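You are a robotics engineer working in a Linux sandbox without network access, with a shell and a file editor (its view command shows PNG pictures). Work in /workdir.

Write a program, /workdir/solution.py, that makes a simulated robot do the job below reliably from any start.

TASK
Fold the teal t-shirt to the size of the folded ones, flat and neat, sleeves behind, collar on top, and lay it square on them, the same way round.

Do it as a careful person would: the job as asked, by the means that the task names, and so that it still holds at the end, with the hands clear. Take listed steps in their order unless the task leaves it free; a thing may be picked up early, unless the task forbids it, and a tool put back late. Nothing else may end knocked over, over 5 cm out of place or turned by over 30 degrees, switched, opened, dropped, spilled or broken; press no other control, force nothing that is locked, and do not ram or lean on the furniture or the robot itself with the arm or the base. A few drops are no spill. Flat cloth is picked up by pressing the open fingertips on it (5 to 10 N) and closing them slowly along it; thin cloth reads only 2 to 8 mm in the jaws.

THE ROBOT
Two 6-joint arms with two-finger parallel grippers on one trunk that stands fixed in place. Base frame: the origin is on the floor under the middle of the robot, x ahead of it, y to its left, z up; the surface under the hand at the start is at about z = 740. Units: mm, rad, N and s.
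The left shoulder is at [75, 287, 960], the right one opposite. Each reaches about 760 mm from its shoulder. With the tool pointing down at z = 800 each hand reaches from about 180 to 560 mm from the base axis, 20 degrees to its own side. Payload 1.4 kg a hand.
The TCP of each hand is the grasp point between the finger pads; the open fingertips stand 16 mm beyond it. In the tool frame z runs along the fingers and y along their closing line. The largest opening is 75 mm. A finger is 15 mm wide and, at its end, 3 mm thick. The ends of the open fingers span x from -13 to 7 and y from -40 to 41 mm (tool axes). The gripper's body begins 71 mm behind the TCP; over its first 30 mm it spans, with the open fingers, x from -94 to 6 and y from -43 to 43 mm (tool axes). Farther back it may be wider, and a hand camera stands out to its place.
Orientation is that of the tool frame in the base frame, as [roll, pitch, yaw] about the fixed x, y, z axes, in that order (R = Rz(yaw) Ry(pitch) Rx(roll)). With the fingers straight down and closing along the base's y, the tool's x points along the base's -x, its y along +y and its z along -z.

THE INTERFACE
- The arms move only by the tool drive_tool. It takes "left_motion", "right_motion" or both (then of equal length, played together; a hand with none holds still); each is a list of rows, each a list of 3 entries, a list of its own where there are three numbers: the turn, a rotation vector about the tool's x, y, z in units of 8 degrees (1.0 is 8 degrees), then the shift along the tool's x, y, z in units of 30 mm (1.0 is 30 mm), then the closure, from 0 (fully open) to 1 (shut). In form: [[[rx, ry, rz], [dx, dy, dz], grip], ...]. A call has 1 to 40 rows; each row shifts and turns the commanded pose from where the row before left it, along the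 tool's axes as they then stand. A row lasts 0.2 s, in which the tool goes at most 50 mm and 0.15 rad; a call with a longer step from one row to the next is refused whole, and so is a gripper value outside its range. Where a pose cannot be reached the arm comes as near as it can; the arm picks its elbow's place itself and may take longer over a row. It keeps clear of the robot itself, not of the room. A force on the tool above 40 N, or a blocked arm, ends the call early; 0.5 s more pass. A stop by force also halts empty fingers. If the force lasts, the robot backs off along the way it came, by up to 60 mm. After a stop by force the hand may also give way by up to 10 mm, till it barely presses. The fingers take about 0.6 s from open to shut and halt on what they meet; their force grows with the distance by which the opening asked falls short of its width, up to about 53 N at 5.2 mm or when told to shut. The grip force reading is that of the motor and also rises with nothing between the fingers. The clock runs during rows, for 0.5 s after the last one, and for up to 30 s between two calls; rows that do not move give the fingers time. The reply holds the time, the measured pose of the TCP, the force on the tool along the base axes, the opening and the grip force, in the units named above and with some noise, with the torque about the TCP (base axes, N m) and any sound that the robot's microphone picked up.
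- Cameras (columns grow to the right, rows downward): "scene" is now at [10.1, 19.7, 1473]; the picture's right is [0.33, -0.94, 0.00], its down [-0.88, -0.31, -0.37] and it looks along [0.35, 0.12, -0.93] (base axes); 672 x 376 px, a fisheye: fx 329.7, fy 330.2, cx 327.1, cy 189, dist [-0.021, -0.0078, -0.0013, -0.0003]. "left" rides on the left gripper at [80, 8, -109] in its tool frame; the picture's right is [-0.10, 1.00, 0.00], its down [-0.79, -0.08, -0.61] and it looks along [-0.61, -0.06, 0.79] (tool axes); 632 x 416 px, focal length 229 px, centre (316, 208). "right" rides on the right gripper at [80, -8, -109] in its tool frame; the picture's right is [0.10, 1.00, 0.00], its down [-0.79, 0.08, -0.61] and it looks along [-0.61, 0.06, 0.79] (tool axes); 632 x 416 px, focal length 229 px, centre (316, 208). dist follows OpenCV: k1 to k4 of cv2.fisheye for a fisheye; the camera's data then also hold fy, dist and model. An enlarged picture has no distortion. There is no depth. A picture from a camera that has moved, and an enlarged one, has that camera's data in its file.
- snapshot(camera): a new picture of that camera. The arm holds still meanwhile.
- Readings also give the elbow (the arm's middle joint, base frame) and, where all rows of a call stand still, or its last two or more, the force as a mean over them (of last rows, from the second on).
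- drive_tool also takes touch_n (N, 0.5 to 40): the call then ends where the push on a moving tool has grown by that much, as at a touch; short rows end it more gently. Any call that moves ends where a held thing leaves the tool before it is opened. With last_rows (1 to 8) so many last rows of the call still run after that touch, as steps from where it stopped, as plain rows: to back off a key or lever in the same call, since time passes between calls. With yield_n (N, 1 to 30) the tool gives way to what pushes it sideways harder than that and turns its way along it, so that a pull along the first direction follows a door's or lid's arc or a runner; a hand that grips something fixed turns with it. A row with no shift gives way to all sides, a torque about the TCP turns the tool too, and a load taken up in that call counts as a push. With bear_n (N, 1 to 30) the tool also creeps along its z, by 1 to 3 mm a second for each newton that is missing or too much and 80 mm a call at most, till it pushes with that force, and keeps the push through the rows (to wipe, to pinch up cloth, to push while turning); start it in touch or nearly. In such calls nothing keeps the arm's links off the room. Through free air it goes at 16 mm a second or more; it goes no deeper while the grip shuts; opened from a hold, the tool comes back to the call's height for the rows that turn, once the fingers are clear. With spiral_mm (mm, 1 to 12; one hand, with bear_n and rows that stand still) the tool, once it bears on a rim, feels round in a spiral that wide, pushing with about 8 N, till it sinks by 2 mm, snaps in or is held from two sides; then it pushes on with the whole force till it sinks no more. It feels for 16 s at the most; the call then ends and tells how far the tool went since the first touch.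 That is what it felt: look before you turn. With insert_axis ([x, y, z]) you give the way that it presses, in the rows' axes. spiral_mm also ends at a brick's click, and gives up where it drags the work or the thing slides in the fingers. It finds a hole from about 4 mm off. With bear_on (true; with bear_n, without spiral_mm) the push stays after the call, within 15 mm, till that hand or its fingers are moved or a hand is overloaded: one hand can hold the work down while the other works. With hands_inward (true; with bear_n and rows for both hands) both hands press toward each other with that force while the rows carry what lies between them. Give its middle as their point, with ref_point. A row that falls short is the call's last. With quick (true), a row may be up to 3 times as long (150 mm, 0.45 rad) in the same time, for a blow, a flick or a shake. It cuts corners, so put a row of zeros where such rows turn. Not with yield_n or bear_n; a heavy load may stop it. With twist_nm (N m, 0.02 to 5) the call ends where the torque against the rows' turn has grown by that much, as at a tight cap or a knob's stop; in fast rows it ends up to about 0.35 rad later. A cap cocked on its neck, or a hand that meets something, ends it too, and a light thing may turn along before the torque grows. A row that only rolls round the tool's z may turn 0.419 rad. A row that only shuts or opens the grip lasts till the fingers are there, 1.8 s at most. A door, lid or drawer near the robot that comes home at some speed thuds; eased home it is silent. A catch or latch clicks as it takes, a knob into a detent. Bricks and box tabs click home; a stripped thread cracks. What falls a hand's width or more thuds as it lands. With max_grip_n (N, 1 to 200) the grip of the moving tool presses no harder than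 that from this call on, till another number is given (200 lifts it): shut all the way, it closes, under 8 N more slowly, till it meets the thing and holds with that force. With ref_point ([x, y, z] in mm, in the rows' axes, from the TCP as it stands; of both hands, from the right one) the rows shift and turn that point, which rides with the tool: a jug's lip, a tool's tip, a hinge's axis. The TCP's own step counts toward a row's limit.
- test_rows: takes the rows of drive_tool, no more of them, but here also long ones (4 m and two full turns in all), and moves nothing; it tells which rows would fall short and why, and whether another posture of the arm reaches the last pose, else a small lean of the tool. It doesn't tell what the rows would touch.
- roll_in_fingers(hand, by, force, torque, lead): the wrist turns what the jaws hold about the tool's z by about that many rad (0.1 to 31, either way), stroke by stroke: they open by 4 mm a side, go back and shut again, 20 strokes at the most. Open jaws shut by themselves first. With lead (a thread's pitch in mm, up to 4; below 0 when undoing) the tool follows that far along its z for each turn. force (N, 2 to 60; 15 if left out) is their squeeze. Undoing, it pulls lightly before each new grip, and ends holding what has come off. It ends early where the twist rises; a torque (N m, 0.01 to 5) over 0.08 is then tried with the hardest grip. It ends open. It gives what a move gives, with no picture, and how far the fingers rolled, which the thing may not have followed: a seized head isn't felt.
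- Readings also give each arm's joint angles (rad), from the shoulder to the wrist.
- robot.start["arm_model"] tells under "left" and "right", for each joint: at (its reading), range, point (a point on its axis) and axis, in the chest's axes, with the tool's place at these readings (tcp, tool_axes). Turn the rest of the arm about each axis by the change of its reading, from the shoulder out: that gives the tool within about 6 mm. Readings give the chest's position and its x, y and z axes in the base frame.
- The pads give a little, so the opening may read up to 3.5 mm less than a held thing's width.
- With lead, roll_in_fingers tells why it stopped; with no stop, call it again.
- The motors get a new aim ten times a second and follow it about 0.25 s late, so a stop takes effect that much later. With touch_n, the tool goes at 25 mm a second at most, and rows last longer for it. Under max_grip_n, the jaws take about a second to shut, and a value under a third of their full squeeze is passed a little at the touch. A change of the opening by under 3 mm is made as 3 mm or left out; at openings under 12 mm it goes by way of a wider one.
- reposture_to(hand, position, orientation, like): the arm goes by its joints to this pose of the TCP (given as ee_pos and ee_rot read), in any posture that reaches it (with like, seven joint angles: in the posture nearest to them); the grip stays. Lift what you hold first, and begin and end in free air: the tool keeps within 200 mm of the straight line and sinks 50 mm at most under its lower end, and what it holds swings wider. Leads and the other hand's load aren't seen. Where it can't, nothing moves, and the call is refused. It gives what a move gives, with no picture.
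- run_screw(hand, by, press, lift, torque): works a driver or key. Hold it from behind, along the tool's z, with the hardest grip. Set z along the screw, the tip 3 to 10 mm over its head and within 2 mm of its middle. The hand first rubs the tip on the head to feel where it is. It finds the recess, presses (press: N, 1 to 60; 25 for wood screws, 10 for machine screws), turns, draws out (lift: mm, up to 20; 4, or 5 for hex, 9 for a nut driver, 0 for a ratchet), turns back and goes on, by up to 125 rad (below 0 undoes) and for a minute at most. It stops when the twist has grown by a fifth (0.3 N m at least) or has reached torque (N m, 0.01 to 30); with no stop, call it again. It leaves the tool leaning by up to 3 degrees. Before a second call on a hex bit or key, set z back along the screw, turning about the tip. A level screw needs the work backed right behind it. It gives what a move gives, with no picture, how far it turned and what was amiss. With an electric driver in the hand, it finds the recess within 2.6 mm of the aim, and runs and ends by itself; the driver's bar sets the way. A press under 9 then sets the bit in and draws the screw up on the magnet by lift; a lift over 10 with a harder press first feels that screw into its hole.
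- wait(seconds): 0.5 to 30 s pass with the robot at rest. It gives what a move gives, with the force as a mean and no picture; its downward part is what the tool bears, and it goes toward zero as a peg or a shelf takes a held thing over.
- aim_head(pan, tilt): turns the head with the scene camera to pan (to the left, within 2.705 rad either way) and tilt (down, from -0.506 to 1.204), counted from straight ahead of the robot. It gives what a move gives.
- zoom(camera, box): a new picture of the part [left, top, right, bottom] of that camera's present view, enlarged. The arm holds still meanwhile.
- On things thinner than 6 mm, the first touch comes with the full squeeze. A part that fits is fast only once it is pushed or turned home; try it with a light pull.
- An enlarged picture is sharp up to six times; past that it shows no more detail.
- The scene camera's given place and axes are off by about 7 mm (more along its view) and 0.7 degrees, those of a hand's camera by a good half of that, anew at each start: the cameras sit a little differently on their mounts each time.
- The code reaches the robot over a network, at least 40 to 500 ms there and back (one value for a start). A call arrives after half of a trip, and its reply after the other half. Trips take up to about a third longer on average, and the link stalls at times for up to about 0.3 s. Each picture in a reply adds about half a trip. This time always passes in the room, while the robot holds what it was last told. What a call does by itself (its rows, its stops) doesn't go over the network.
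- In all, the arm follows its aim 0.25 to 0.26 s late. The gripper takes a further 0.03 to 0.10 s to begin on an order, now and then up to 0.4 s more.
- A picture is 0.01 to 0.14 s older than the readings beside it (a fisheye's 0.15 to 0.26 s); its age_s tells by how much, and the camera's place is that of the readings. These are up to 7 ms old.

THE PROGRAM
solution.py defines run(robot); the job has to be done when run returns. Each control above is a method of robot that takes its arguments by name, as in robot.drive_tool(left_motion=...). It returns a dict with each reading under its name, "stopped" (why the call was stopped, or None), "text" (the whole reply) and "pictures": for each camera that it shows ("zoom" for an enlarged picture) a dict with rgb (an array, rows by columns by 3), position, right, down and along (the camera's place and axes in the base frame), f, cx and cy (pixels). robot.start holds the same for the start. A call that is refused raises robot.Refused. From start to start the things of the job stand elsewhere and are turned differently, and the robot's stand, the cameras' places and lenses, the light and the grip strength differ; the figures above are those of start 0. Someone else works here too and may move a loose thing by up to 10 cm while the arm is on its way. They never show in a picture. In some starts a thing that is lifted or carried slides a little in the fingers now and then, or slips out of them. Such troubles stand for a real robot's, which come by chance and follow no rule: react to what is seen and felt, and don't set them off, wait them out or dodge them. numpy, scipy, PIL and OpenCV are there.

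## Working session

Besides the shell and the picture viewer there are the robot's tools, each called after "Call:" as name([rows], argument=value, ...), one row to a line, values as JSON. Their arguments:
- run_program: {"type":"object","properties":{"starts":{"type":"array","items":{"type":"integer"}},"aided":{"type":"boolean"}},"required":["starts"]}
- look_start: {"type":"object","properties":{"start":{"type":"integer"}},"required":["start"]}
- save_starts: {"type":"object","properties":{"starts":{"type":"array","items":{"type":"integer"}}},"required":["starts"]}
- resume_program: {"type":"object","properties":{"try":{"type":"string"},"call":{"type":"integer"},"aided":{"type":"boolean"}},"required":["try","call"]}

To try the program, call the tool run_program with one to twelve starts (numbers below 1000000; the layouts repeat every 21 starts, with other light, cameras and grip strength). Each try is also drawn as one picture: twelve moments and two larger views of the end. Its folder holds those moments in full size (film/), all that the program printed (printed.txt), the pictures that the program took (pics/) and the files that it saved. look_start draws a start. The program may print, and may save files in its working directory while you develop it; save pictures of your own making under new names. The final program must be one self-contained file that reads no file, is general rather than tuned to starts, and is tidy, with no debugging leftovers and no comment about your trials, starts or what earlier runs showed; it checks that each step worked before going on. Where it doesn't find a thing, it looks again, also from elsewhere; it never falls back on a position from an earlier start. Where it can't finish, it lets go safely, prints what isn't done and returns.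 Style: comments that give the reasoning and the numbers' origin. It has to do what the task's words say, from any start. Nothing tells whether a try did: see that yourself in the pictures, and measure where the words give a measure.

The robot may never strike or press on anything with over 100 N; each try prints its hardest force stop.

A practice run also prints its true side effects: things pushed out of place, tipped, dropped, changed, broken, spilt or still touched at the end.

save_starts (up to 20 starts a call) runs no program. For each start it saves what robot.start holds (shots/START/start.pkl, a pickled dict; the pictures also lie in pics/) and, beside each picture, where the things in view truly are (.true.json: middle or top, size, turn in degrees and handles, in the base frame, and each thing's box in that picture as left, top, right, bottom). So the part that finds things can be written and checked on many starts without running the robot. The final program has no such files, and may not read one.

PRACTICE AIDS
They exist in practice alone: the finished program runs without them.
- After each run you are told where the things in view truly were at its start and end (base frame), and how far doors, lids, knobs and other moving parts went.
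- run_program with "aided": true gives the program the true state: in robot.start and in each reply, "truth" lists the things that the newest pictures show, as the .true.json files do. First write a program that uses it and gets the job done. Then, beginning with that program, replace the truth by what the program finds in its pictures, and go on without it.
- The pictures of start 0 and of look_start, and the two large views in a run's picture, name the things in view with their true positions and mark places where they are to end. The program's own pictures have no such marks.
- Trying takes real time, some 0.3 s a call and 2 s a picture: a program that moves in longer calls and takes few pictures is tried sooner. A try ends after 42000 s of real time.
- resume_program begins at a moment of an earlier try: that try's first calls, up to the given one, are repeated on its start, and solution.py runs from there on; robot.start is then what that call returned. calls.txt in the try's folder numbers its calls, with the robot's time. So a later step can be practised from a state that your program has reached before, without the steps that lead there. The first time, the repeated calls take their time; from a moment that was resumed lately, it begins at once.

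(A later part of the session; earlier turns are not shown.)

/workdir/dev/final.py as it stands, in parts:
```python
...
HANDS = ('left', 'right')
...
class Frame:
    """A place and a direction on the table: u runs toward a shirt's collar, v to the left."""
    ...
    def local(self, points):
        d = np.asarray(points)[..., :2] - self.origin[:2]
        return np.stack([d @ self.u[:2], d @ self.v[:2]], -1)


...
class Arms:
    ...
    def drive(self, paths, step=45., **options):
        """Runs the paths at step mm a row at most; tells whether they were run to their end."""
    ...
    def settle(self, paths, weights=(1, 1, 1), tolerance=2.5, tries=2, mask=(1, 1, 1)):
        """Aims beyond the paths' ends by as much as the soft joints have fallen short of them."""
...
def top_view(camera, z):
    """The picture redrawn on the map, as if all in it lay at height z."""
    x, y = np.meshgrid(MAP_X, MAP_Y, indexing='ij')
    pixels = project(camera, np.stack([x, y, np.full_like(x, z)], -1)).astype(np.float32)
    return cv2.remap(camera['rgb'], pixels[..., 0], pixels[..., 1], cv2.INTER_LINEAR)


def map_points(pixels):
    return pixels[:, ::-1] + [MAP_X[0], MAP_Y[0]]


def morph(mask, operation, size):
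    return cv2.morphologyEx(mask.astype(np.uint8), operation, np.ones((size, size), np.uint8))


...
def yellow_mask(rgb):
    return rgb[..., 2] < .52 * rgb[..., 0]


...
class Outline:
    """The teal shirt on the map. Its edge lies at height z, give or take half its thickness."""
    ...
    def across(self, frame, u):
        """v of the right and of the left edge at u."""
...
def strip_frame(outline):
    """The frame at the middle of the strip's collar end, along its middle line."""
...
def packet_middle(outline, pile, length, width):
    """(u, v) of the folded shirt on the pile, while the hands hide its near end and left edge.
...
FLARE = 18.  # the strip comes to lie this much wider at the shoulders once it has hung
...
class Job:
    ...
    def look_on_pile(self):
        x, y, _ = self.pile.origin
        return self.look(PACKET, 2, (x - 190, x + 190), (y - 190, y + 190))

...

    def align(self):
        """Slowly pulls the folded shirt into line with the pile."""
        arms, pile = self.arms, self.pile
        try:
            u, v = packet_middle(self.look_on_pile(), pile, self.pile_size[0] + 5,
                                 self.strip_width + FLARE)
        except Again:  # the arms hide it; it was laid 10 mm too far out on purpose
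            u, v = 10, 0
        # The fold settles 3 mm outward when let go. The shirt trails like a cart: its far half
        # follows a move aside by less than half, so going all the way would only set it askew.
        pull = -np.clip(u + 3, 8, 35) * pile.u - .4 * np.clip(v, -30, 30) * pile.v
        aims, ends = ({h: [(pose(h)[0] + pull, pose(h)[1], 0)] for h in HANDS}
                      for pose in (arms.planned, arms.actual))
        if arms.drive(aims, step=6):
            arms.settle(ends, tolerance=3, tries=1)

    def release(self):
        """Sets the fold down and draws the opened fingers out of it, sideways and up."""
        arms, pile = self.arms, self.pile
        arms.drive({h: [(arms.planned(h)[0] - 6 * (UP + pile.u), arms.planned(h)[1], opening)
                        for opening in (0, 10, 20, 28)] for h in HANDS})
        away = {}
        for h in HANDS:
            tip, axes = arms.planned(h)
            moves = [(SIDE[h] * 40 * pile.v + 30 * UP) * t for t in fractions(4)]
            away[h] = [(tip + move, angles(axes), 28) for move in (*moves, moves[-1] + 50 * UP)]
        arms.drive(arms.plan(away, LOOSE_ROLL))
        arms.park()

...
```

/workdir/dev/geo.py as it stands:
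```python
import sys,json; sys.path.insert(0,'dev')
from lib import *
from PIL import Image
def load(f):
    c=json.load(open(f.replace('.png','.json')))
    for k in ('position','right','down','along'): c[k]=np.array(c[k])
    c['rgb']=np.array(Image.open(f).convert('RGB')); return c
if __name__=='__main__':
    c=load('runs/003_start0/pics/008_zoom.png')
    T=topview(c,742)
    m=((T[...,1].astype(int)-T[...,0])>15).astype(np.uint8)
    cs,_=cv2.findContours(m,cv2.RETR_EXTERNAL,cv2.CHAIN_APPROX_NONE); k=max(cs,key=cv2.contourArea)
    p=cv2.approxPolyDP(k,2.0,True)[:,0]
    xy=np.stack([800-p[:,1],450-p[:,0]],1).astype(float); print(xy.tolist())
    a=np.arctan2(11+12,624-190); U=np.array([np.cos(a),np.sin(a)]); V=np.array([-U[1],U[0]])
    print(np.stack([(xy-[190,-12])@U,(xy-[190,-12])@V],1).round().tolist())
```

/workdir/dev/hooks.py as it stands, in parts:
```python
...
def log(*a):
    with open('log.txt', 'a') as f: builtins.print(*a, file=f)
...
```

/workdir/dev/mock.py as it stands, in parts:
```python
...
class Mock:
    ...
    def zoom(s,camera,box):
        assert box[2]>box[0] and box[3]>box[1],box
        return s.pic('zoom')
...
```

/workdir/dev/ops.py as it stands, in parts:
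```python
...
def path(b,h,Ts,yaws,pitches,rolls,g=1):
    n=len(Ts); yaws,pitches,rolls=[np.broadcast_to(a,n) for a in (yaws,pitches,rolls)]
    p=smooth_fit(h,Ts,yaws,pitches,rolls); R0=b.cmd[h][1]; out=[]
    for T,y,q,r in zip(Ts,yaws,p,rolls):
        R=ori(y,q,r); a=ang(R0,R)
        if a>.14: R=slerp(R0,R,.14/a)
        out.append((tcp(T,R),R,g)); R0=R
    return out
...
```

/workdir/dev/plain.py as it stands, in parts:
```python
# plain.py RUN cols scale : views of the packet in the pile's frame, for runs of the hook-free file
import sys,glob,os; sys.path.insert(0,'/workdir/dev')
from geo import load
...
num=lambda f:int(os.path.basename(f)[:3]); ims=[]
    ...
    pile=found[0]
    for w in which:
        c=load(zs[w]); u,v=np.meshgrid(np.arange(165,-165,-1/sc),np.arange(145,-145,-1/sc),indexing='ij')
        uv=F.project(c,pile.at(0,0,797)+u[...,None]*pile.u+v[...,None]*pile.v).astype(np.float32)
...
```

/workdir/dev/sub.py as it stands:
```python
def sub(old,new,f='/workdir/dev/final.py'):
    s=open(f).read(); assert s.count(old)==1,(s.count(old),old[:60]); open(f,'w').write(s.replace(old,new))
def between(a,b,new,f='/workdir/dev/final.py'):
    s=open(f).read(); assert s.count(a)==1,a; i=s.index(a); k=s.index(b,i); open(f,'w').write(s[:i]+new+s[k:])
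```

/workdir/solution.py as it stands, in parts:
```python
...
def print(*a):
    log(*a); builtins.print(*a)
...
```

View /workdir/pics/sheet.png

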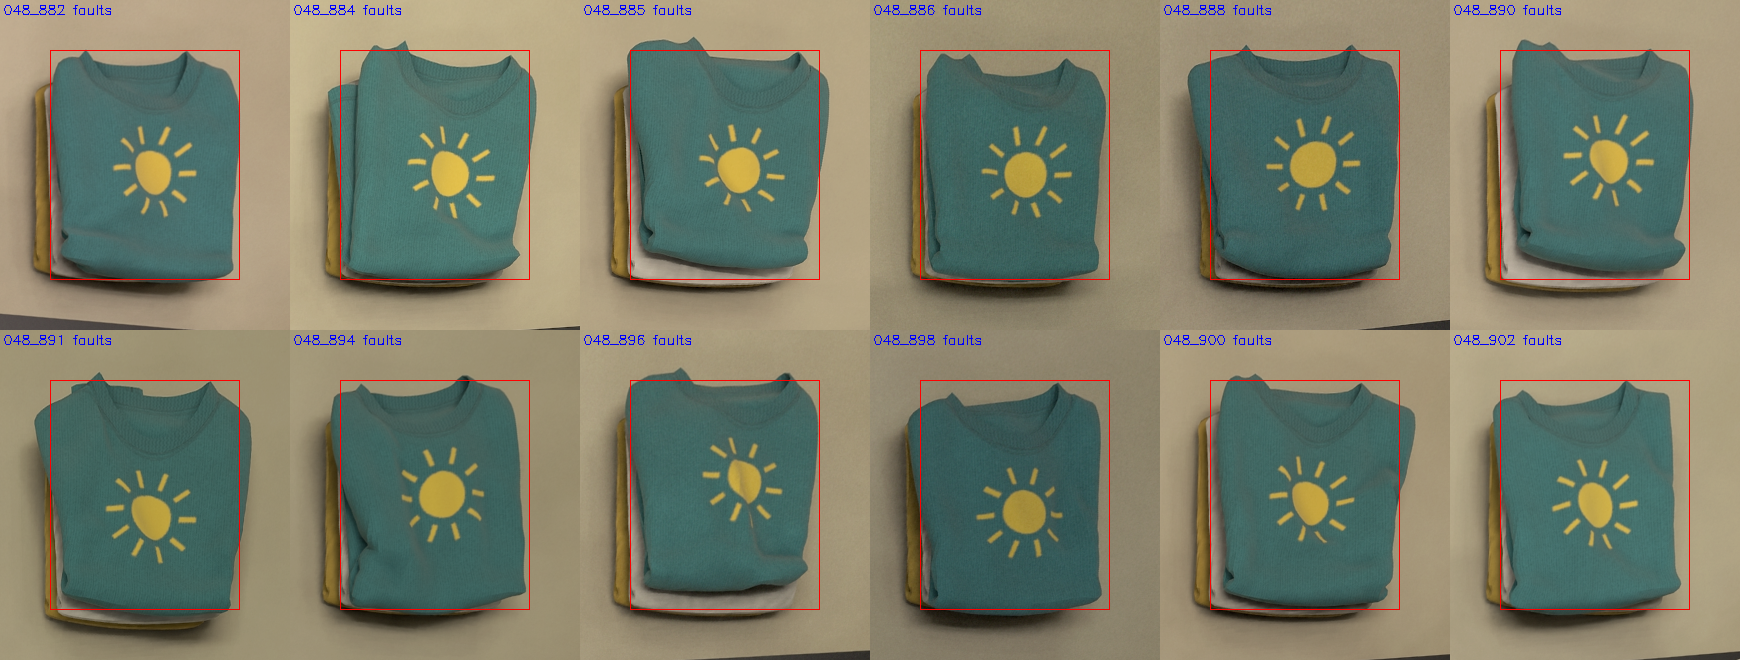

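```bash
cd /workdir && cat > /tmp/ed.py <<'EOF'
import sys; sys.path.insert(0,'/workdir/dev')
from sub import *
between('''    def align(self):''','''    def release''','''    def align(self):
        """Slowly pulls the folded shirt into line with the pile; twice if it hasn't followed."""
        arms, pile = self.arms, self.pile
        for expected in (10, 0):  # it is laid about 10 mm too far out on purpose
            try:
                u, v = packet_middle(self.look_on_pile(), pile, self.pile_size[0] + 5,
                                     self.strip_width + FLARE)
            except Again:  # the arms hide it
                u, v = expected, 0
            u = np.clip(u, expected / 2, 12 + 2 * expected)  # a hidden collar makes it seem nearer
            if u < 5:
                return
            # The fold settles 3 mm outward when let go. The shirt trails like a cart: its far half
            # follows a move aside by less than half, so going all the way would set it askew.
            pull = -(u + 3) * pile.u - .4 * np.clip(v, -30, 30) * pile.v
            aims, ends = ({h: [(pose(h)[0] + pull, pose(h)[1], 0)] for h in HANDS}
                          for pose in (arms.planned, arms.actual))
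            if not arms.drive(aims, step=6):
                return
            arms.settle(ends, tolerance=3, tries=1)

''')
sub('''        for expected in (10, 0):  # it is laid about 10 mm too far out on purpose
''','''        # It is laid about 10 mm too far out on purpose. After 50 mm the hands would be off the pile.
        for expected, most in ((10, 32), (0, 12)):
''')
sub("np.clip(u, expected / 2, 12 + 2 * expected)","np.clip(u, expected / 2, most)")
EOF
python3 /tmp/ed.py; cp dev/final.py solution.py; cp dev/final.py dev/final_049.py; python3 dev/mock.py runs/048_start896 | tail -3; awk 'length>104{print FNR": "length}' solution.py; sed -n 925,1025p solution.py
python3 - <<'EOF'
s=open('/workdir/dev/plain.py').read()
# the faults picture is the first one after the long park move
s=s.replace("    for w in which:\n","""    calls={int(l.split()[0]):float(l.split()[1]) for l in open(d+'/calls.txt') if l[0].isdigit()}
    first=next(k for k,f in enumerate(zs) if calls[num(f)-1]-calls[num(f)-2]>3.2)
    zs=zs[first-1:]
    for w in which:
""")
open('/workdir/dev/plain.py','w').write(s)
EOF
python3 dev/plain.py 046 6 .5; ls runs/046_start865/pics | tail -5
```

```text
Folded to [221. 191.] mm on a pile of [229. 189.] mm; near, right, far and left edge stand out by [-20.  -2.  12.   3.] mm.
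Not done: the pile isn't back in its place.
calls 118 clock 215.9000000000002 /tmp/mock/900_start896/log.txt
    def lay(self):
        """Lifts the strip by its waist and lays it on the pile, folded in two."""
        arms = self.arms
        self.see_pile()
        pile, strip = self.pile, self.see_strip()
        # The bend takes 4 mm of the upper half, and the collar's points may stand 5 mm proud.
        upper = self.pile_size[0] + 9
        edges = self.shirt.across(strip, -upper)
        # Some 30 mm in, the fingers take the turned-in sides along: four plies, over 5 mm.
        # Wide jaws gather enough cloth for the fold to hang from.
        inset = {'left': edges[1] - 27, 'right': edges[0] + 29}
        spots = {h: (strip.at(-upper, inset[h]), (strip.angle - 90, WAIST_PITCH[h], 0),
                     -SIDE[h] * strip.v) for h in HANDS}
        landed = self.pinch(spots, CLOTH + 3, opening=68, force=10, good=5., least=2.7)
        left, right = (arms.actual(h)[0] for h in HANDS)
        middle, shut = (left + right) / 2, np.linalg.norm(left - right) / 2
        taut = np.linalg.norm(landed['left'] - landed['right']) / 2 + SPREAD
        # Stretched out to the right, the arms bring the shirt down about 4 mm too far that way.
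        aside = strip.local((landed['left'] + landed['right']) / 2)[1] - edges.mean() + 4
        # A wider strip has narrower sides, which swing open more easily; a narrower one flutes.
        more = np.clip(.6 * (np.ptp(edges) + FLARE - self.pile_size[1]), -8, 8)
        splay = {h: (0, SPLAY[h][0] + more, SPLAY[h][1] + max(more, 0)) for h in HANDS}

        def both(steps):
            """Paths from (middle, direction, half the gap, stage of the splay from 0 to 2, roll)."""
            ways = {h: [] for h in HANDS}
            for point, angle, gap, stage, roll in steps:
                for h in HANDS:
                    pitch = WAIST_PITCH[h] + SIDE[h] * np.interp(stage, (0, 1, 2), splay[h])
                    tip = Frame(point, angle).at(0, SIDE[h] * gap, point[2])
                    ways[h].append((tip, (angle - 90, pitch, roll), 0))
            return arms.plan(ways, LOOSE_ROLL)

        # The jaws have gathered half their opening from each half; the fold sags by 15 mm.
        hang = upper - 34 + 15
        high = np.array([*middle[:2], PILE_TOP + hang + 30])
        lift = both([(middle + (high - middle) * t, strip.angle, np.interp(t, (0, .3), (shut, taut)),
                      np.interp(t, (.15, .6), (0, 1)), 30 * t) for t in fractions(17)])
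        arms.track({h: lift[h][:3] for h in HANDS}, LOOSE_ROLL)  # 50 mm up, it can still be put back
        self.check_hold()
        arms.track({h: lift[h][3:] for h in HANDS}, LOOSE_ROLL, parts=2)
        self.check_hold()

        def laying(t):
            # The ends are set down at the far edge and bend away from the robot. The hands then
            # sink as they come back, and end high enough not to drag the pile along. Rather too
            # far out than too near, since cloth can be pulled into line but not pushed.
            knots = (0, .25, .36, .58, .81, 1)
            u = np.interp(t, knots, (30, 24, 4, -56, -122, -178)) + self.pile_size[0] / 2
            z = np.interp(t, knots, (hang + 30, hang - 38, hang - 59, hang - 101, 74, 40))
            return pile.at(u, aside, PILE_TOP + z)

        n = 4 + int(np.linalg.norm(laying(0) - high) / 14)
        carry = both([(high + (laying(0) - high) * t, strip.angle + (pile.angle - strip.angle) * t,
                       taut, 1, 30) for t in fractions(n)])
        arms.track(carry, LOOSE_ROLL, parts=1 + n // 8)
        arms.settle(carry, LOOSE_ROLL, tolerance=4)  # with one hand lower, it would come down askew
        self.check_hold()
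        self.on_pile = True
        down = both([(laying(t), pile.angle, taut, np.interp(t, (.55, .9), (1, 2)),
                      np.interp(t, (.4, .9), (30, 10))) for t in fractions(30)])
        # As the motion turns, the friction does, and each arm lags anew by up to 15 mm. Short parts
        # keep the hands level while the ends come down.
        arms.track({h: down[h][:18] for h in HANDS}, LOOSE_ROLL, parts=9)
        arms.track({h: down[h][18:] for h in HANDS}, LOOSE_ROLL, parts=3)
        self.align()
        self.release()

    def align(self):
        """Slowly pulls the folded shirt into line with the pile; twice if it hasn't followed."""
        arms, pile = self.arms, self.pile
        # It is laid about 10 mm too far out on purpose. After 50 mm the hands would be off the pile.
        for expected, most in ((10, 32), (0, 12)):
            try:
                u, v = packet_middle(self.look_on_pile(), pile, self.pile_size[0] + 5,
                                     self.strip_width + FLARE)
            except Again:  # the arms hide it
                u, v = expected, 0
            u = np.clip(u, expected / 2, most)  # a hidden collar makes it seem nearer
            if u < 5:
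                return
            # The fold settles 3 mm outward when let go. The shirt trails like a cart: its far half
            # follows a move aside by less than half, so going all the way would set it askew.
            pull = -(u + 3) * pile.u - .4 * np.clip(v, -30, 30) * pile.v
            aims, ends = ({h: [(pose(h)[0] + pull, pose(h)[1], 0)] for h in HANDS}
                          for pose in (arms.planned, arms.actual))
            if not arms.drive(aims, step=6):
                return
            arms.settle(ends, tolerance=3, tries=1)

    def release(self):
        """Sets the fold down and draws the opened fingers out of it, sideways and up."""
        arms, pile = self.arms, self.pile
        arms.drive({h: [(arms.planned(h)[0] - 6 * (UP + pile.u), arms.planned(h)[1], opening)
                        for opening in (0, 10, 20, 28)] for h in HANDS})
        away = {}
        for h in HANDS:
            tip, axes = arms.planned(h)
            moves = [(SIDE[h] * 40 * pile.v + 30 * UP) * t for t in fractions(4)]
            away[h] = [(tip + move, angles(axes), 28) for move in (*moves, moves[-1] + 50 * UP)]
        arms.drive(arms.plan(away, LOOSE_ROLL))
115_zoom.png
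116_zoom.json
116_zoom.png
124_zoom.json
124_zoom.pngTraceback (most recent call last):
  File "/workdir/dev/plain.py", line 14, in <module>
    first=next(k for k,f in enumerate(zs) if calls[num(f)-1]-calls[num(f)-2]>3.2)
  File "/workdir/dev/plain.py", line 14, in <genexpr>
    first=next(k for k,f in enumerate(zs) if calls[num(f)-1]-calls[num(f)-2]>3.2)
                                             ~~~~~^^^^^^^^^^
KeyError: 97
```

```bash
cd /workdir && python3 - <<'EOF'
import sys; sys.path.insert(0,'/workdir/dev')
from sub import *
sub('''        # It is laid about 10 mm too far out on purpose. After 50 mm the hands would be off the pile.
''','''        # It is laid about 10 mm too far out on purpose. The pulls come to 50 mm at most, which
        # keeps the hands over the pile.
''')
s=open('/workdir/dev/plain.py').read()
a=s.index("    calls={"); b=s.index("    for w in which")
s=s[:a]+"""    calls=[l.split() for l in open(d+'/calls.txt') if l[0].isdigit()]
    gaps=[float(calls[k-1][1])-float(calls[k-2][1]) for k,c in enumerate(calls) if c[3]=='zoom'][-len(zs):]
    print(d[5:],'looks while held:',(first:=next(k for k,g in enumerate(gaps) if g>3.2))); zs=zs[first-1:]
"""+s[b:]
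open('/workdir/dev/plain.py','w').write(s)
EOF
cp dev/final.py solution.py; cp dev/final.py dev/final_049.py; python3 dev/plain.py 046 6 .5 | tail -4; python3 -c "import ast;ast.parse(open('solution.py').read())"; grep -n -i "hook\|debug\|log(\|open(\|start [0-9]\|run[s]* show\|trial" solution.py
```

```text
046_start877 looks while held: 1
046_start879 looks while held: 1
046_start881 looks while held: 1
(330, 870, 3)
```

Call:
run_program(starts=[903,904,906,908,910,912,914,916,918,920,921,922])

```text
start 903: the program ran to its end; ended at 228 s after 102 calls; force stops 0; side effects: none; picture: runs/049_start903/film.png
truly, at the start (base frame, mm): teal t-shirt middle [421.0, 0.0, 742.0], its own corners (two of the hem, then the upper outer ends) [[199.0, -178.0, 742.0], [181.0, 154.0, 742.0], [523.0, 258.0, 743.0], [549.0, -246.0, 743.0]], the middle of its top edge [624.0, 11.0, 742.0], 100% lying open; folded white t-shirt middle [336.0, -409.0, 771.0], turned -73.0 degrees; folded yellow t-shirt middle [346.0, -398.0, 750.0], turned -75.0 degrees
truly, at the end (base frame, mm): teal t-shirt middle [343.0, -434.0, 793.0], its own corners (two of the hem, then the upper outer ends) [[446.0, -368.0, 791.0], [433.0, -463.0, 792.0], [409.0, -402.0, 787.0], [403.0, -464.0, 797.0]], the middle of its top edge [450.0, -403.0, 785.0], 29% lying open; folded white t-shirt middle [357.0, -424.0, 771.0], turned -79.0 degrees; folded yellow t-shirt middle [368.0, -413.0, 750.0], turned -81.0 degrees
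Folded to [245. 208.] mm on a pile of [231. 190.] mm; near, right, far and left edge stand out by [12. 16.  2.  2.] mm.
Done.

start 904: the program ran to its end; ended at 209 s after 108 calls; force stops 0; side effects: none; picture: runs/049_start904/film.png
truly, at the start (base frame, mm): teal t-shirt middle [421.0, 50.0, 742.0], its own corners (two of the hem, then the upper outer ends) [[199.0, -128.0, 742.0], [181.0, 205.0, 742.0], [523.0, 309.0, 743.0], [549.0, -196.0, 743.0]], the middle of its top edge [624.0, 61.0, 742.0], 100% lying open; folded white t-shirt middle [289.0, -291.0, 771.0], turned -93.0 degrees; folded yellow t-shirt middle [299.0, -290.0, 750.0], turned -95.0 degrees
truly, at the end (base frame, mm): teal t-shirt middle [311.0, -287.0, 798.0], its own corners (two of the hem, then the upper outer ends) [[410.0, -293.0, 792.0], [414.0, -286.0, 799.0], [392.0, -237.0, 792.0], [334.0, -352.0, 803.0]], the middle of its top edge [418.0, -304.0, 794.0], 24% lying open; folded white t-shirt middle [319.0, -290.0, 771.0], turned -97.0 degrees; folded yellow t-shirt middle [328.0, -293.0, 750.0], turned -99.0 degrees
Folded to [217. 169.] mm on a pile of [227. 185.] mm; near, right, far and left edge stand out by [ -5.  -4.  -5. -12.] mm.
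Done.

start 906: the program ran to its end; ended at 250 s after 109 calls; force stops 0; side effects: none; picture: runs/049_start906/film.png
truly, at the start (base frame, mm): teal t-shirt middle [448.0, -11.0, 742.0], its own corners (two of the hem, then the upper outer ends) [[225.0, -189.0, 742.0], [208.0, 144.0, 742.0], [550.0, 247.0, 743.0], [576.0, -257.0, 743.0]], the middle of its top edge [651.0, 0.0, 742.0], 100% lying open; folded white t-shirt middle [410.0, -454.0, 771.0], turned -76.0 degrees; folded yellow t-shirt middle [420.0, -441.0, 750.0], turned -79.0 degrees
truly, at the end (base frame, mm): teal t-shirt middle [417.0, -455.0, 794.0], its own corners (two of the hem, then the upper outer ends) [[488.0, -412.0, 789.0], [514.0, -461.0, 785.0], [441.0, -397.0, 791.0], [517.0, -444.0, 783.0]], the middle of its top edge [533.0, -453.0, 780.0], 28% lying open; folded white t-shirt middle [415.0, -462.0, 771.0], turned -74.0 degrees; folded yellow t-shirt middle [425.0, -450.0, 750.0], turned -77.0 degrees
Folded to [221. 207.] mm on a pile of [228. 188.] mm; near, right, far and left edge stand out by [-13.   0.   6.  19.] mm.
Done.

start 908: the program ran to its end; ended at 251 s after 117 calls; force stops 0; side effects: none; picture: runs/049_start908/film.png
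truly, at the start (base frame, mm): teal t-shirt middle [421.0, -50.0, 742.0], its own corners (two of the hem, then the upper outer ends) [[199.0, -228.0, 742.0], [181.0, 104.0, 742.0], [523.0, 208.0, 743.0], [549.0, -296.0, 743.0]], the middle of its top edge [624.0, -39.0, 742.0], 100% lying open; folded white t-shirt middle [306.0, -453.0, 771.0], turned -75.0 degrees; folded yellow t-shirt middle [316.0, -441.0, 750.0], turned -78.0 degrees
truly, at the end (base frame, mm): teal t-shirt middle [321.0, -458.0, 795.0], its own corners (two of the hem, then the upper outer ends) [[427.0, -406.0, 788.0], [427.0, -487.0, 784.0], [360.0, -400.0, 791.0], [374.0, -498.0, 798.0]], the middle of its top edge [430.0, -437.0, 784.0], 25% lying open; folded white t-shirt middle [331.0, -457.0, 771.0], turned -78.0 degrees; folded yellow t-shirt middle [342.0, -445.0, 750.0], turned -80.0 degrees
Folded to [234. 185.] mm on a pile of [229. 187.] mm; near, right, far and left edge stand out by [-3.  4.  8. -6.] mm.
Done.

start 910: the program ran to its end; ended at 257 s after 111 calls; force stops 0; side effects: none; picture: runs/049_start910/film.png
truly, at the start (base frame, mm): teal t-shirt middle [527.0, 132.0, 742.0], its own corners (two of the hem, then the upper outer ends) [[305.0, -46.0, 742.0], [287.0, 286.0, 742.0], [629.0, 390.0, 743.0], [655.0, -114.0, 743.0]], the middle of its top edge [730.0, 143.0, 742.0], 100% lying open; folded white t-shirt middle [458.0, -290.0, 771.0], turned -103.0 degrees; folded yellow t-shirt middle [468.0, -291.0, 750.0], turned -105.0 degrees
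truly, at the end (base frame, mm): teal t-shirt middle [447.0, -286.0, 793.0], its own corners (two of the hem, then the upper outer ends) [[552.0, -225.0, 789.0], [536.0, -351.0, 792.0], [515.0, -280.0, 787.0], [510.0, -318.0, 793.0]], the middle of its top edge [557.0, -310.0, 783.0], 30% lying open; folded white t-shirt middle [452.0, -294.0, 771.0], turned -103.0 degrees; folded yellow t-shirt middle [462.0, -295.0, 750.0], turned -105.0 degrees
Folded to [230. 221.] mm on a pile of [225. 187.] mm; near, right, far and left edge stand out by [ 2.  8.  3. 26.] mm.
Not done: the shirt isn't within 25 mm of the pile's size; the shirt isn't within 25 mm of the pile's edges.

start 912: the program ran to its end; ended at 256 s after 107 calls; force stops 0; side effects: none; picture: runs/049_start912/film.png
truly, at the start (base frame, mm): teal t-shirt middle [521.0, 50.0, 742.0], its own corners (two of the hem, then the upper outer ends) [[299.0, -128.0, 742.0], [281.0, 204.0, 742.0], [623.0, 308.0, 743.0], [649.0, -196.0, 743.0]], the middle of its top edge [724.0, 61.0, 742.0], 100% lying open; folded white t-shirt middle [481.0, -329.0, 771.0], turned -103.0 degrees; folded yellow t-shirt middle [491.0, -330.0, 750.0], turned -106.0 degrees
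truly, at the end (base frame, mm): teal t-shirt middle [451.0, -329.0, 794.0], its own corners (two of the hem, then the upper outer ends) [[576.0, -305.0, 790.0], [550.0, -371.0, 789.0], [503.0, -295.0, 793.0], [472.0, -390.0, 800.0]], the middle of its top edge [556.0, -350.0, 790.0], 26% lying open; folded white t-shirt middle [460.0, -330.0, 771.0], turned -102.0 degrees; folded yellow t-shirt middle [470.0, -333.0, 750.0], turned -104.0 degrees
Folded to [241. 198.] mm on a pile of [235. 190.] mm; near, right, far and left edge stand out by [-4.  8. 10. -0.] mm.
Done.

start 914: the program ran to its end; ended at 226 s after 103 calls; force stops 0; side effects: none; picture: runs/049_start914/film.png
truly, at the start (base frame, mm): teal t-shirt middle [451.0, 48.0, 742.0], its own corners (two of the hem, then the upper outer ends) [[217.0, -115.0, 742.0], [222.0, 218.0, 742.0], [569.0, 299.0, 743.0], [562.0, -206.0, 743.0]], the middle of its top edge [654.0, 45.0, 742.0], 100% lying open; folded white t-shirt middle [337.0, -369.0, 771.0], turned -98.0 degrees; folded yellow t-shirt middle [347.0, -373.0, 750.0], turned -101.0 degrees
truly, at the end (base frame, mm): teal t-shirt middle [348.0, -374.0, 796.0], its own corners (two of the hem, then the upper outer ends) [[465.0, -348.0, 787.0], [426.0, -392.0, 788.0], [427.0, -351.0, 794.0], [393.0, -421.0, 808.0]], the middle of its top edge [451.0, -394.0, 783.0], 26% lying open; folded white t-shirt middle [344.0, -369.0, 771.0], turned -97.0 degrees; folded yellow t-shirt middle [354.0, -374.0, 750.0], turned -100.0 degrees
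Folded to [233. 184.] mm on a pile of [228. 187.] mm; near, right, far and left edge stand out by [-15.   5.  21.  -8.] mm.
Done.

start 916: the program ran to its end; ended at 224 s after 110 calls; force stops 0; side effects: none; picture: runs/049_start916/film.png
truly, at the start (base frame, mm): teal t-shirt middle [421.0, 100.0, 742.0], its own corners (two of the hem, then the upper outer ends) [[199.0, -78.0, 742.0], [181.0, 254.0, 742.0], [523.0, 358.0, 743.0], [549.0, -146.0, 743.0]], the middle of its top edge [624.0, 111.0, 742.0], 100% lying open; folded white t-shirt middle [276.0, -231.0, 771.0], turned -88.0 degrees; folded yellow t-shirt middle [286.0, -227.0, 750.0], turned -91.0 degrees
truly, at the end (base frame, mm): teal t-shirt middle [284.0, -240.0, 794.0], its own corners (two of the hem, then the upper outer ends) [[384.0, -181.0, 788.0], [366.0, -257.0, 794.0], [338.0, -181.0, 792.0], [341.0, -277.0, 801.0]], the middle of its top edge [393.0, -224.0, 785.0], 27% lying open; folded white t-shirt middle [303.0, -228.0, 771.0], turned -83.0 degrees; folded yellow t-shirt middle [313.0, -219.0, 750.0], turned -86.0 degrees
Folded to [233. 193.] mm on a pile of [228. 187.] mm; near, right, far and left edge stand out by [-2.  8.  7. -2.] mm.
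Done.

start 918: the program ran to its end; ended at 221 s after 112 calls; force stops 0; side effects: none; picture: runs/049_start918/film.png
truly, at the start (base frame, mm): teal t-shirt middle [465.0, -51.0, 742.0], its own corners (two of the hem, then the upper outer ends) [[241.0, -227.0, 742.0], [227.0, 105.0, 742.0], [568.0, 206.0, 743.0], [591.0, -298.0, 743.0]], the middle of its top edge [668.0, -42.0, 742.0], 100% lying open; folded white t-shirt middle [362.0, -482.0, 771.0], turned -77.0 degrees; folded yellow t-shirt middle [373.0, -470.0, 750.0], turned -80.0 degrees
truly, at the end (base frame, mm): teal t-shirt middle [383.0, -511.0, 794.0], its own corners (two of the hem, then the upper outer ends) [[484.0, -490.0, 790.0], [471.0, -523.0, 789.0], [458.0, -455.0, 791.0], [423.0, -554.0, 796.0]], the middle of its top edge [497.0, -513.0, 783.0], 27% lying open; folded white t-shirt middle [386.0, -498.0, 771.0], turned -84.0 degrees; folded yellow t-shirt middle [399.0, -491.0, 750.0], turned -86.0 degrees
Folded to [240. 206.] mm on a pile of [235. 195.] mm; near, right, far and left edge stand out by [ -4.  21.   9. -10.] mm.
Done.

start 920: the program ran to its end; ended at 182 s after 95 calls; force stops 0; side effects: none; picture: runs/049_start920/film.png
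truly, at the start (base frame, mm): teal t-shirt middle [471.0, 101.0, 742.0], its own corners (two of the hem, then the upper outer ends) [[249.0, -78.0, 742.0], [231.0, 255.0, 742.0], [573.0, 359.0, 743.0], [599.0, -146.0, 743.0]], the middle of its top edge [674.0, 111.0, 742.0], 100% lying open; folded white t-shirt middle [372.0, -275.0, 771.0], turned -99.0 degrees; folded yellow t-shirt middle [382.0, -278.0, 750.0], turned -101.0 degrees
truly, at the end (base frame, mm): teal t-shirt middle [364.0, -271.0, 794.0], its own corners (two of the hem, then the upper outer ends) [[471.0, -264.0, 788.0], [460.0, -319.0, 793.0], [424.0, -247.0, 795.0], [421.0, -310.0, 795.0]], the middle of its top edge [469.0, -284.0, 793.0], 27% lying open; folded white t-shirt middle [372.0, -275.0, 771.0], turned -99.0 degrees; folded yellow t-shirt middle [382.0, -278.0, 750.0], turned -101.0 degrees
Folded to [228. 204.] mm on a pile of [230. 186.] mm; near, right, far and left edge stand out by [-3.  6.  1. 12.] mm.
Done.

start 921: the program ran to its end; ended at 254 s after 103 calls; force stops 0; side effects: none; picture: runs/049_start921/film.png
truly, at the start (base frame, mm): teal t-shirt middle [421.0, 0.0, 742.0], its own corners (two of the hem, then the upper outer ends) [[199.0, -178.0, 742.0], [181.0, 154.0, 742.0], [523.0, 258.0, 743.0], [549.0, -246.0, 743.0]], the middle of its top edge [624.0, 11.0, 742.0], 100% lying open; folded white t-shirt middle [287.0, -370.0, 771.0], turned -94.0 degrees; folded yellow t-shirt middle [297.0, -371.0, 750.0], turned -97.0 degrees
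truly, at the end (base frame, mm): teal t-shirt middle [312.0, -384.0, 794.0], its own corners (two of the hem, then the upper outer ends) [[413.0, -308.0, 786.0], [414.0, -445.0, 785.0], [363.0, -389.0, 786.0], [357.0, -442.0, 795.0]], the middle of its top edge [428.0, -392.0, 783.0], 28% lying open; folded white t-shirt middle [324.0, -385.0, 771.0], turned -96.0 degrees; folded yellow t-shirt middle [334.0, -387.0, 750.0], turned -98.0 degrees
Folded to [235. 215.] mm on a pile of [231. 189.] mm; near, right, far and left edge stand out by [ 1.  2.  4. 24.] mm.
Not done: the shirt isn't within 25 mm of the pile's size; the pile isn't back in its place.

start 922: the program ran to its end; ended at 246 s after 119 calls; force stops 0; side effects: none; picture: runs/049_start922/film.png
truly, at the start (base frame, mm): teal t-shirt middle [416.0, -50.0, 742.0], its own corners (two of the hem, then the upper outer ends) [[199.0, -235.0, 742.0], [172.0, 97.0, 742.0], [510.0, 210.0, 743.0], [551.0, -293.0, 743.0]], the middle of its top edge [618.0, -34.0, 742.0], 100% lying open; folded white t-shirt middle [324.0, -491.0, 771.0], turned -79.0 degrees; folded yellow t-shirt middle [335.0, -479.0, 750.0], turned -82.0 degrees
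truly, at the end (base frame, mm): teal t-shirt middle [332.0, -517.0, 794.0], its own corners (two of the hem, then the upper outer ends) [[422.0, -485.0, 789.0], [417.0, -510.0, 792.0], [398.0, -460.0, 798.0], [388.0, -531.0, 803.0]], the middle of its top edge [445.0, -501.0, 783.0], 28% lying open; folded white t-shirt middle [343.0, -507.0, 771.0], turned -78.0 degrees; folded yellow t-shirt middle [354.0, -496.0, 750.0], turned -80.0 degrees
Folded to [238. 212.] mm on a pile of [233. 193.] mm; near, right, far and left edge stand out by [ 4. 16.  2.  3.] mm.
Done.
```

```bash
cd /workdir; python3 dev/strips.py 049 4 0.5 | cut -c1-150; python3 dev/plain.py 049 6 1.0 | tr '\n' ' '
```

```text
049_start903 ang 3.2 crease [67. 73. 75.] | strip ang 5.2 w [176. 171. 172. 173. 172.] sun [[-133.    1.]]
049_start904 ang 2.3 crease [75. 80. 79.] | strip ang 3.9 w [145. 148. 151. 164. 166.] sun [[-134.  -12.]]
049_start906 ang 6.9 crease [56. 72. 88.] | strip ang 4.7 w [158. 160. 162. 171. 172.] sun [[-133.   -4.]]
049_start908 ang 6.2 crease [67. 72. 84.] | strip ang 3.0 w [173. 170. 169. 170. 169.] sun [[-135.   -2.]]
049_start910 ang 3.8 crease [57. 73. 72.] | strip ang 2.9 w [176. 168. 164. 165. 166.] sun [[-132.    8.]]
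049_start912 ang 2.6 crease [73. 75. 76.] | strip ang 6.6 w [173. 172. 172. 173. 171.] sun [[-144.    1.]]
049_start914 ang -1.0 crease [74. 74. 73.] | strip ang 5.5 w [154. 157. 163. 167. 165.] sun [[-135.   -3.]]
049_start916 ang 2.4 crease [78. 78. 78.] | strip ang 6.7 w [172. 166. 165. 166. 166.] sun [[-131.   -3.]]
049_start918 ang 4.2 crease [85. 88. 89.] | strip ang 4.6 w [167. 164. 165. 172. 171.] sun [[-136.  -13.]]
049_start920 ang 1.7 crease [65. 74. 76.] | strip ang 5.3 w [167. 170. 169. 169. 166.] sun [[-142.    0.]]
049_start921 ang 1.6 crease [70. 74. 75.] | strip ang 1.6 w [172. 175. 173. 168. 164.] sun [[-139.   -2.]]
049_start922 ang 7.0 crease [89. 88. 85.] | strip ang 5.9 w [169. 172. 174. 176. 178.] sun [[-136.  -12.]]
(750, 1260, 3)
049_start903 looks while held: 2 049_start904 looks while held: 2 049_start906 looks while held: 2 049_start908 looks while held: 2 049_start910 looks while held: 2 049_start912 looks while held: 2 049_start914 looks while held: 2 049_start916 looks while held: 2 049_start918 looks while held: 2 049_start920 looks while held: 2 049_start921 looks while held: 2 049_start922 looks while held: 2 (660, 1740, 3) 
```

View /workdir/pics/sheet.png

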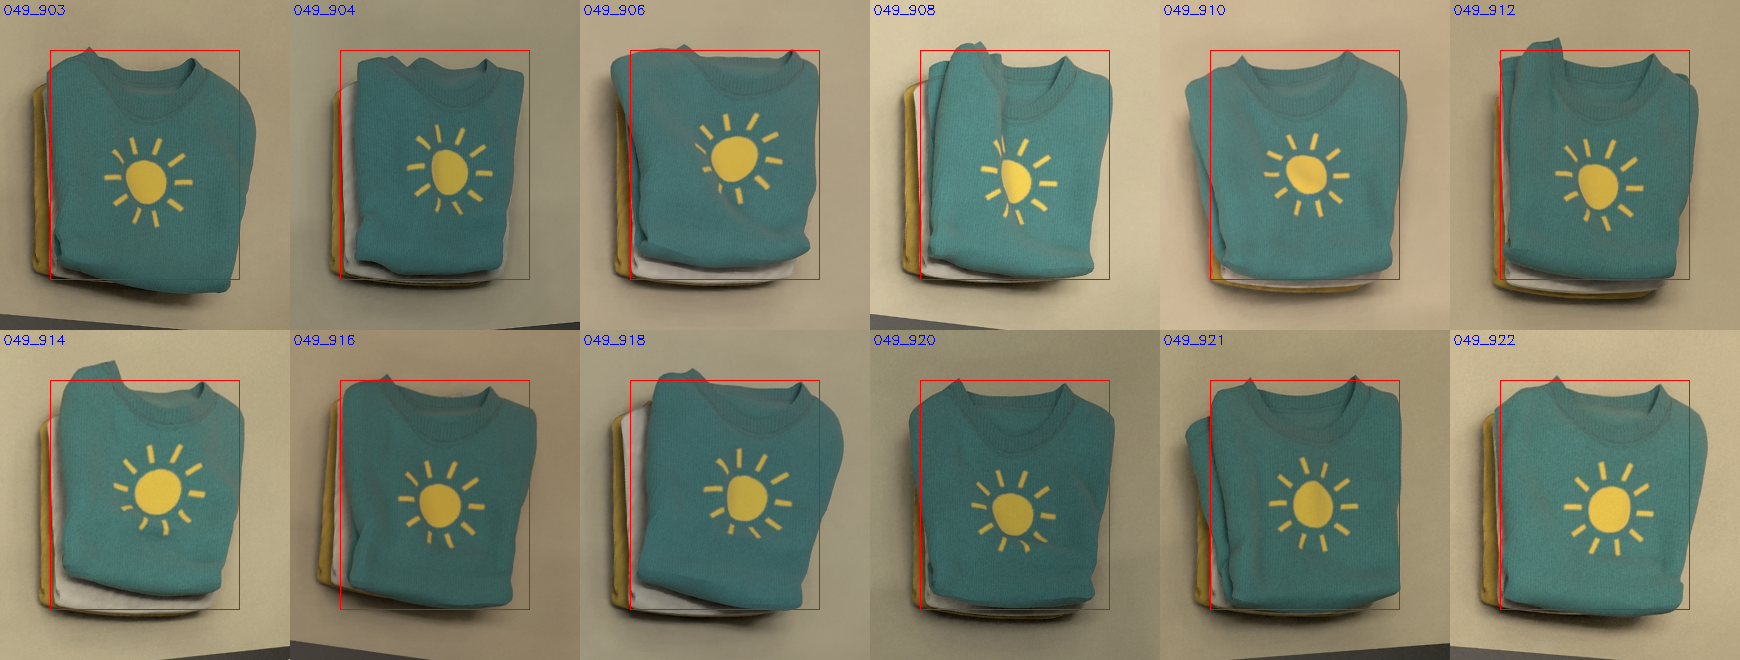

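```bash
cd /workdir && cat > dev/regr.py <<'EOF'
import sys,glob,re,os,numpy as np,cv2; sys.path.insert(0,'/workdir/dev')
from geo import load
import final as F
rows=[]
for d in sorted(sum((glob.glob(f'runs/{r}*') for r in sys.argv[1].split(',')),[])):
    t=open(d+'/log.txt').read(); names=re.findall(r'PIC (\S+)',t); fs=sorted(glob.glob(d+'/pics/*zoom.png'))
    if 'faults' not in names or t.count('PIC on_hold')<2: continue
    pre=t.split('PIC on_hold')[0]
    x,y,a=map(float,re.findall(r'  pile \[ *(\S+) +(\S+) +\S+ *\] (\S+)',pre)[-1]); pile=F.Frame((x,y),a)
    c=load(fs[names.index('faults')]); o=F.Outline(c,797,2)
    far=np.array([o.across(pile,u) for u in (55,70,85)]); far=np.array([far[:,0].min(),far[:,1].max()]); near=o.across(pile,-65)
    sun=pile.local(o.sun)[0]
    ym=F.morph(F.yellow_mask(F.top_view(c,805)),cv2.MORPH_OPEN,9); P=pile.local(F.map_points(np.argwhere(ym)[:,::-1])); P=P[np.linalg.norm(P-sun,axis=1)<35]
    sw=4*P[:,1].std()
    st=fs[[k for k,n in enumerate(names) if n=='see_strip'][-1]]; so=F.Outline(load(st),747,10); sf=F.strip_frame(so)
    e=so.across(sf,-238); ws=np.ptp(so.across(sf,-60)); wh=np.ptp(so.across(sf,-400)); ssun=sf.local(so.sun)[0]
    two=r'\| l ([-\d,]+) a([-\d,]+) e([-\d,]+) F([-\d,]+) w([\d.]+) \| r ([-\d,]+) a([-\d,]+) e([-\d,]+) F([-\d,]+) w([\d.]+)'
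    L=[[np.array(eval(g)) for g in m] for m in re.findall(r'pinch\* '+two,pre)]
    if not L: continue
    land=[l for l in L if l[4]>60][-1]; shut=L[-1]
    H=[np.array(eval(g)) for g in re.findall(two,t.split('PIC on_hold')[1])[-1]]
    ll,lr,sl,sr=(sf.local(p) for p in (land[0],land[5],shut[0],shut[5]))
    rows.append(dict(n=d[5:].replace('start',''),FL=far[1]-near[1],FR=near[0]-far[0],W=np.ptp(far),shear=sun[1]-near.mean()-ssun[1],sw=sw,
      ww=np.ptp(e),ws=ws,wh=wh,ssun=ssun[1],inL=e[1]-ll[1],inR=lr[1]-e[0],slL=ll[1]-sl[1],slR=sr[1]-lr[1],du=sl[0]-sr[0],jL=shut[4],jR=shut[9],
      gap=np.linalg.norm(H[0]-H[5])-(ll[1]-lr[1]),dz=H[0][2]-H[5][2],roll=H[1][2],spL=H[1][1]-shut[1][1],spR=shut[6][1]-H[6][1],px=x,py=y,pa=a))
K=list(rows[0])[1:]; A=np.array([[float(r[k]) for k in K] for r in rows])
if len(sys.argv)>2:
    print(' '*8+''.join(f'{k:>6}' for k in K))
    for r,v in zip(rows,A): print(r['n'],''.join(f'{x:6.0f}' for x in v))
print('mean    '+''.join(f'{x:6.0f}' for x in A.mean(0))); print('sd      '+''.join(f'{x:6.1f}' for x in A.std(0))); print(' '*8+''.join(f'{k:>6}' for k in K),len(A))
C=np.corrcoef(A.T)
for i in range(5): print(f'{K[i]:8}'+''.join(f'{x:6.2f}' if abs(x)>.2 else '     .' for x in C[i]))
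np.save('/tmp/A.npy',A)
EOF
python3 dev/regr.py 043,044,045,048
```

```text
mean        13    12   192    -3    39   166   165   165    -6    37    37    16    11     1     7     7    20    -1    55    14     8   372  -298     0
sd         9.2   9.9  11.4   4.5   3.2   6.0   5.9   9.4   5.4   2.0   2.0   5.6   3.6   2.5   0.8   0.8   1.9   3.9   8.7   4.5   5.2  49.5  44.1   5.7
            FL    FR     W shear    sw    ww    ws    wh  ssun   inL   inR   slL   slR    du    jL    jR   gap    dz  roll   spL   spR    px    py    pa 44
FL        1.00 -0.50  0.30  0.26     .     .     .     .     .     .     .     .  0.22     .  0.24  0.26     .     .     .     .     .  0.32  0.27 -0.25
FR       -0.50  1.00  0.48 -0.52     .     .     .     .     .     .     .     .     .     .     .     .     .     .     . -0.42 -0.52     .     .     .
W         0.30  0.48  1.00 -0.24     .  0.37  0.33  0.28     . -0.22     .  0.39  0.21  0.27     .     .     .     .  0.23 -0.30 -0.43     .     . -0.27
shear     0.26 -0.52 -0.24  1.00     .     .     .     .     .  0.31     .     .  0.22     .     .     .     .     .     .  0.24     .     .     . -0.25
sw           .     .     .     .  1.00     .     .     . -0.36     .     .  0.22     .  0.23     .     .  0.27     .     .     .     .     .     .     .
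```

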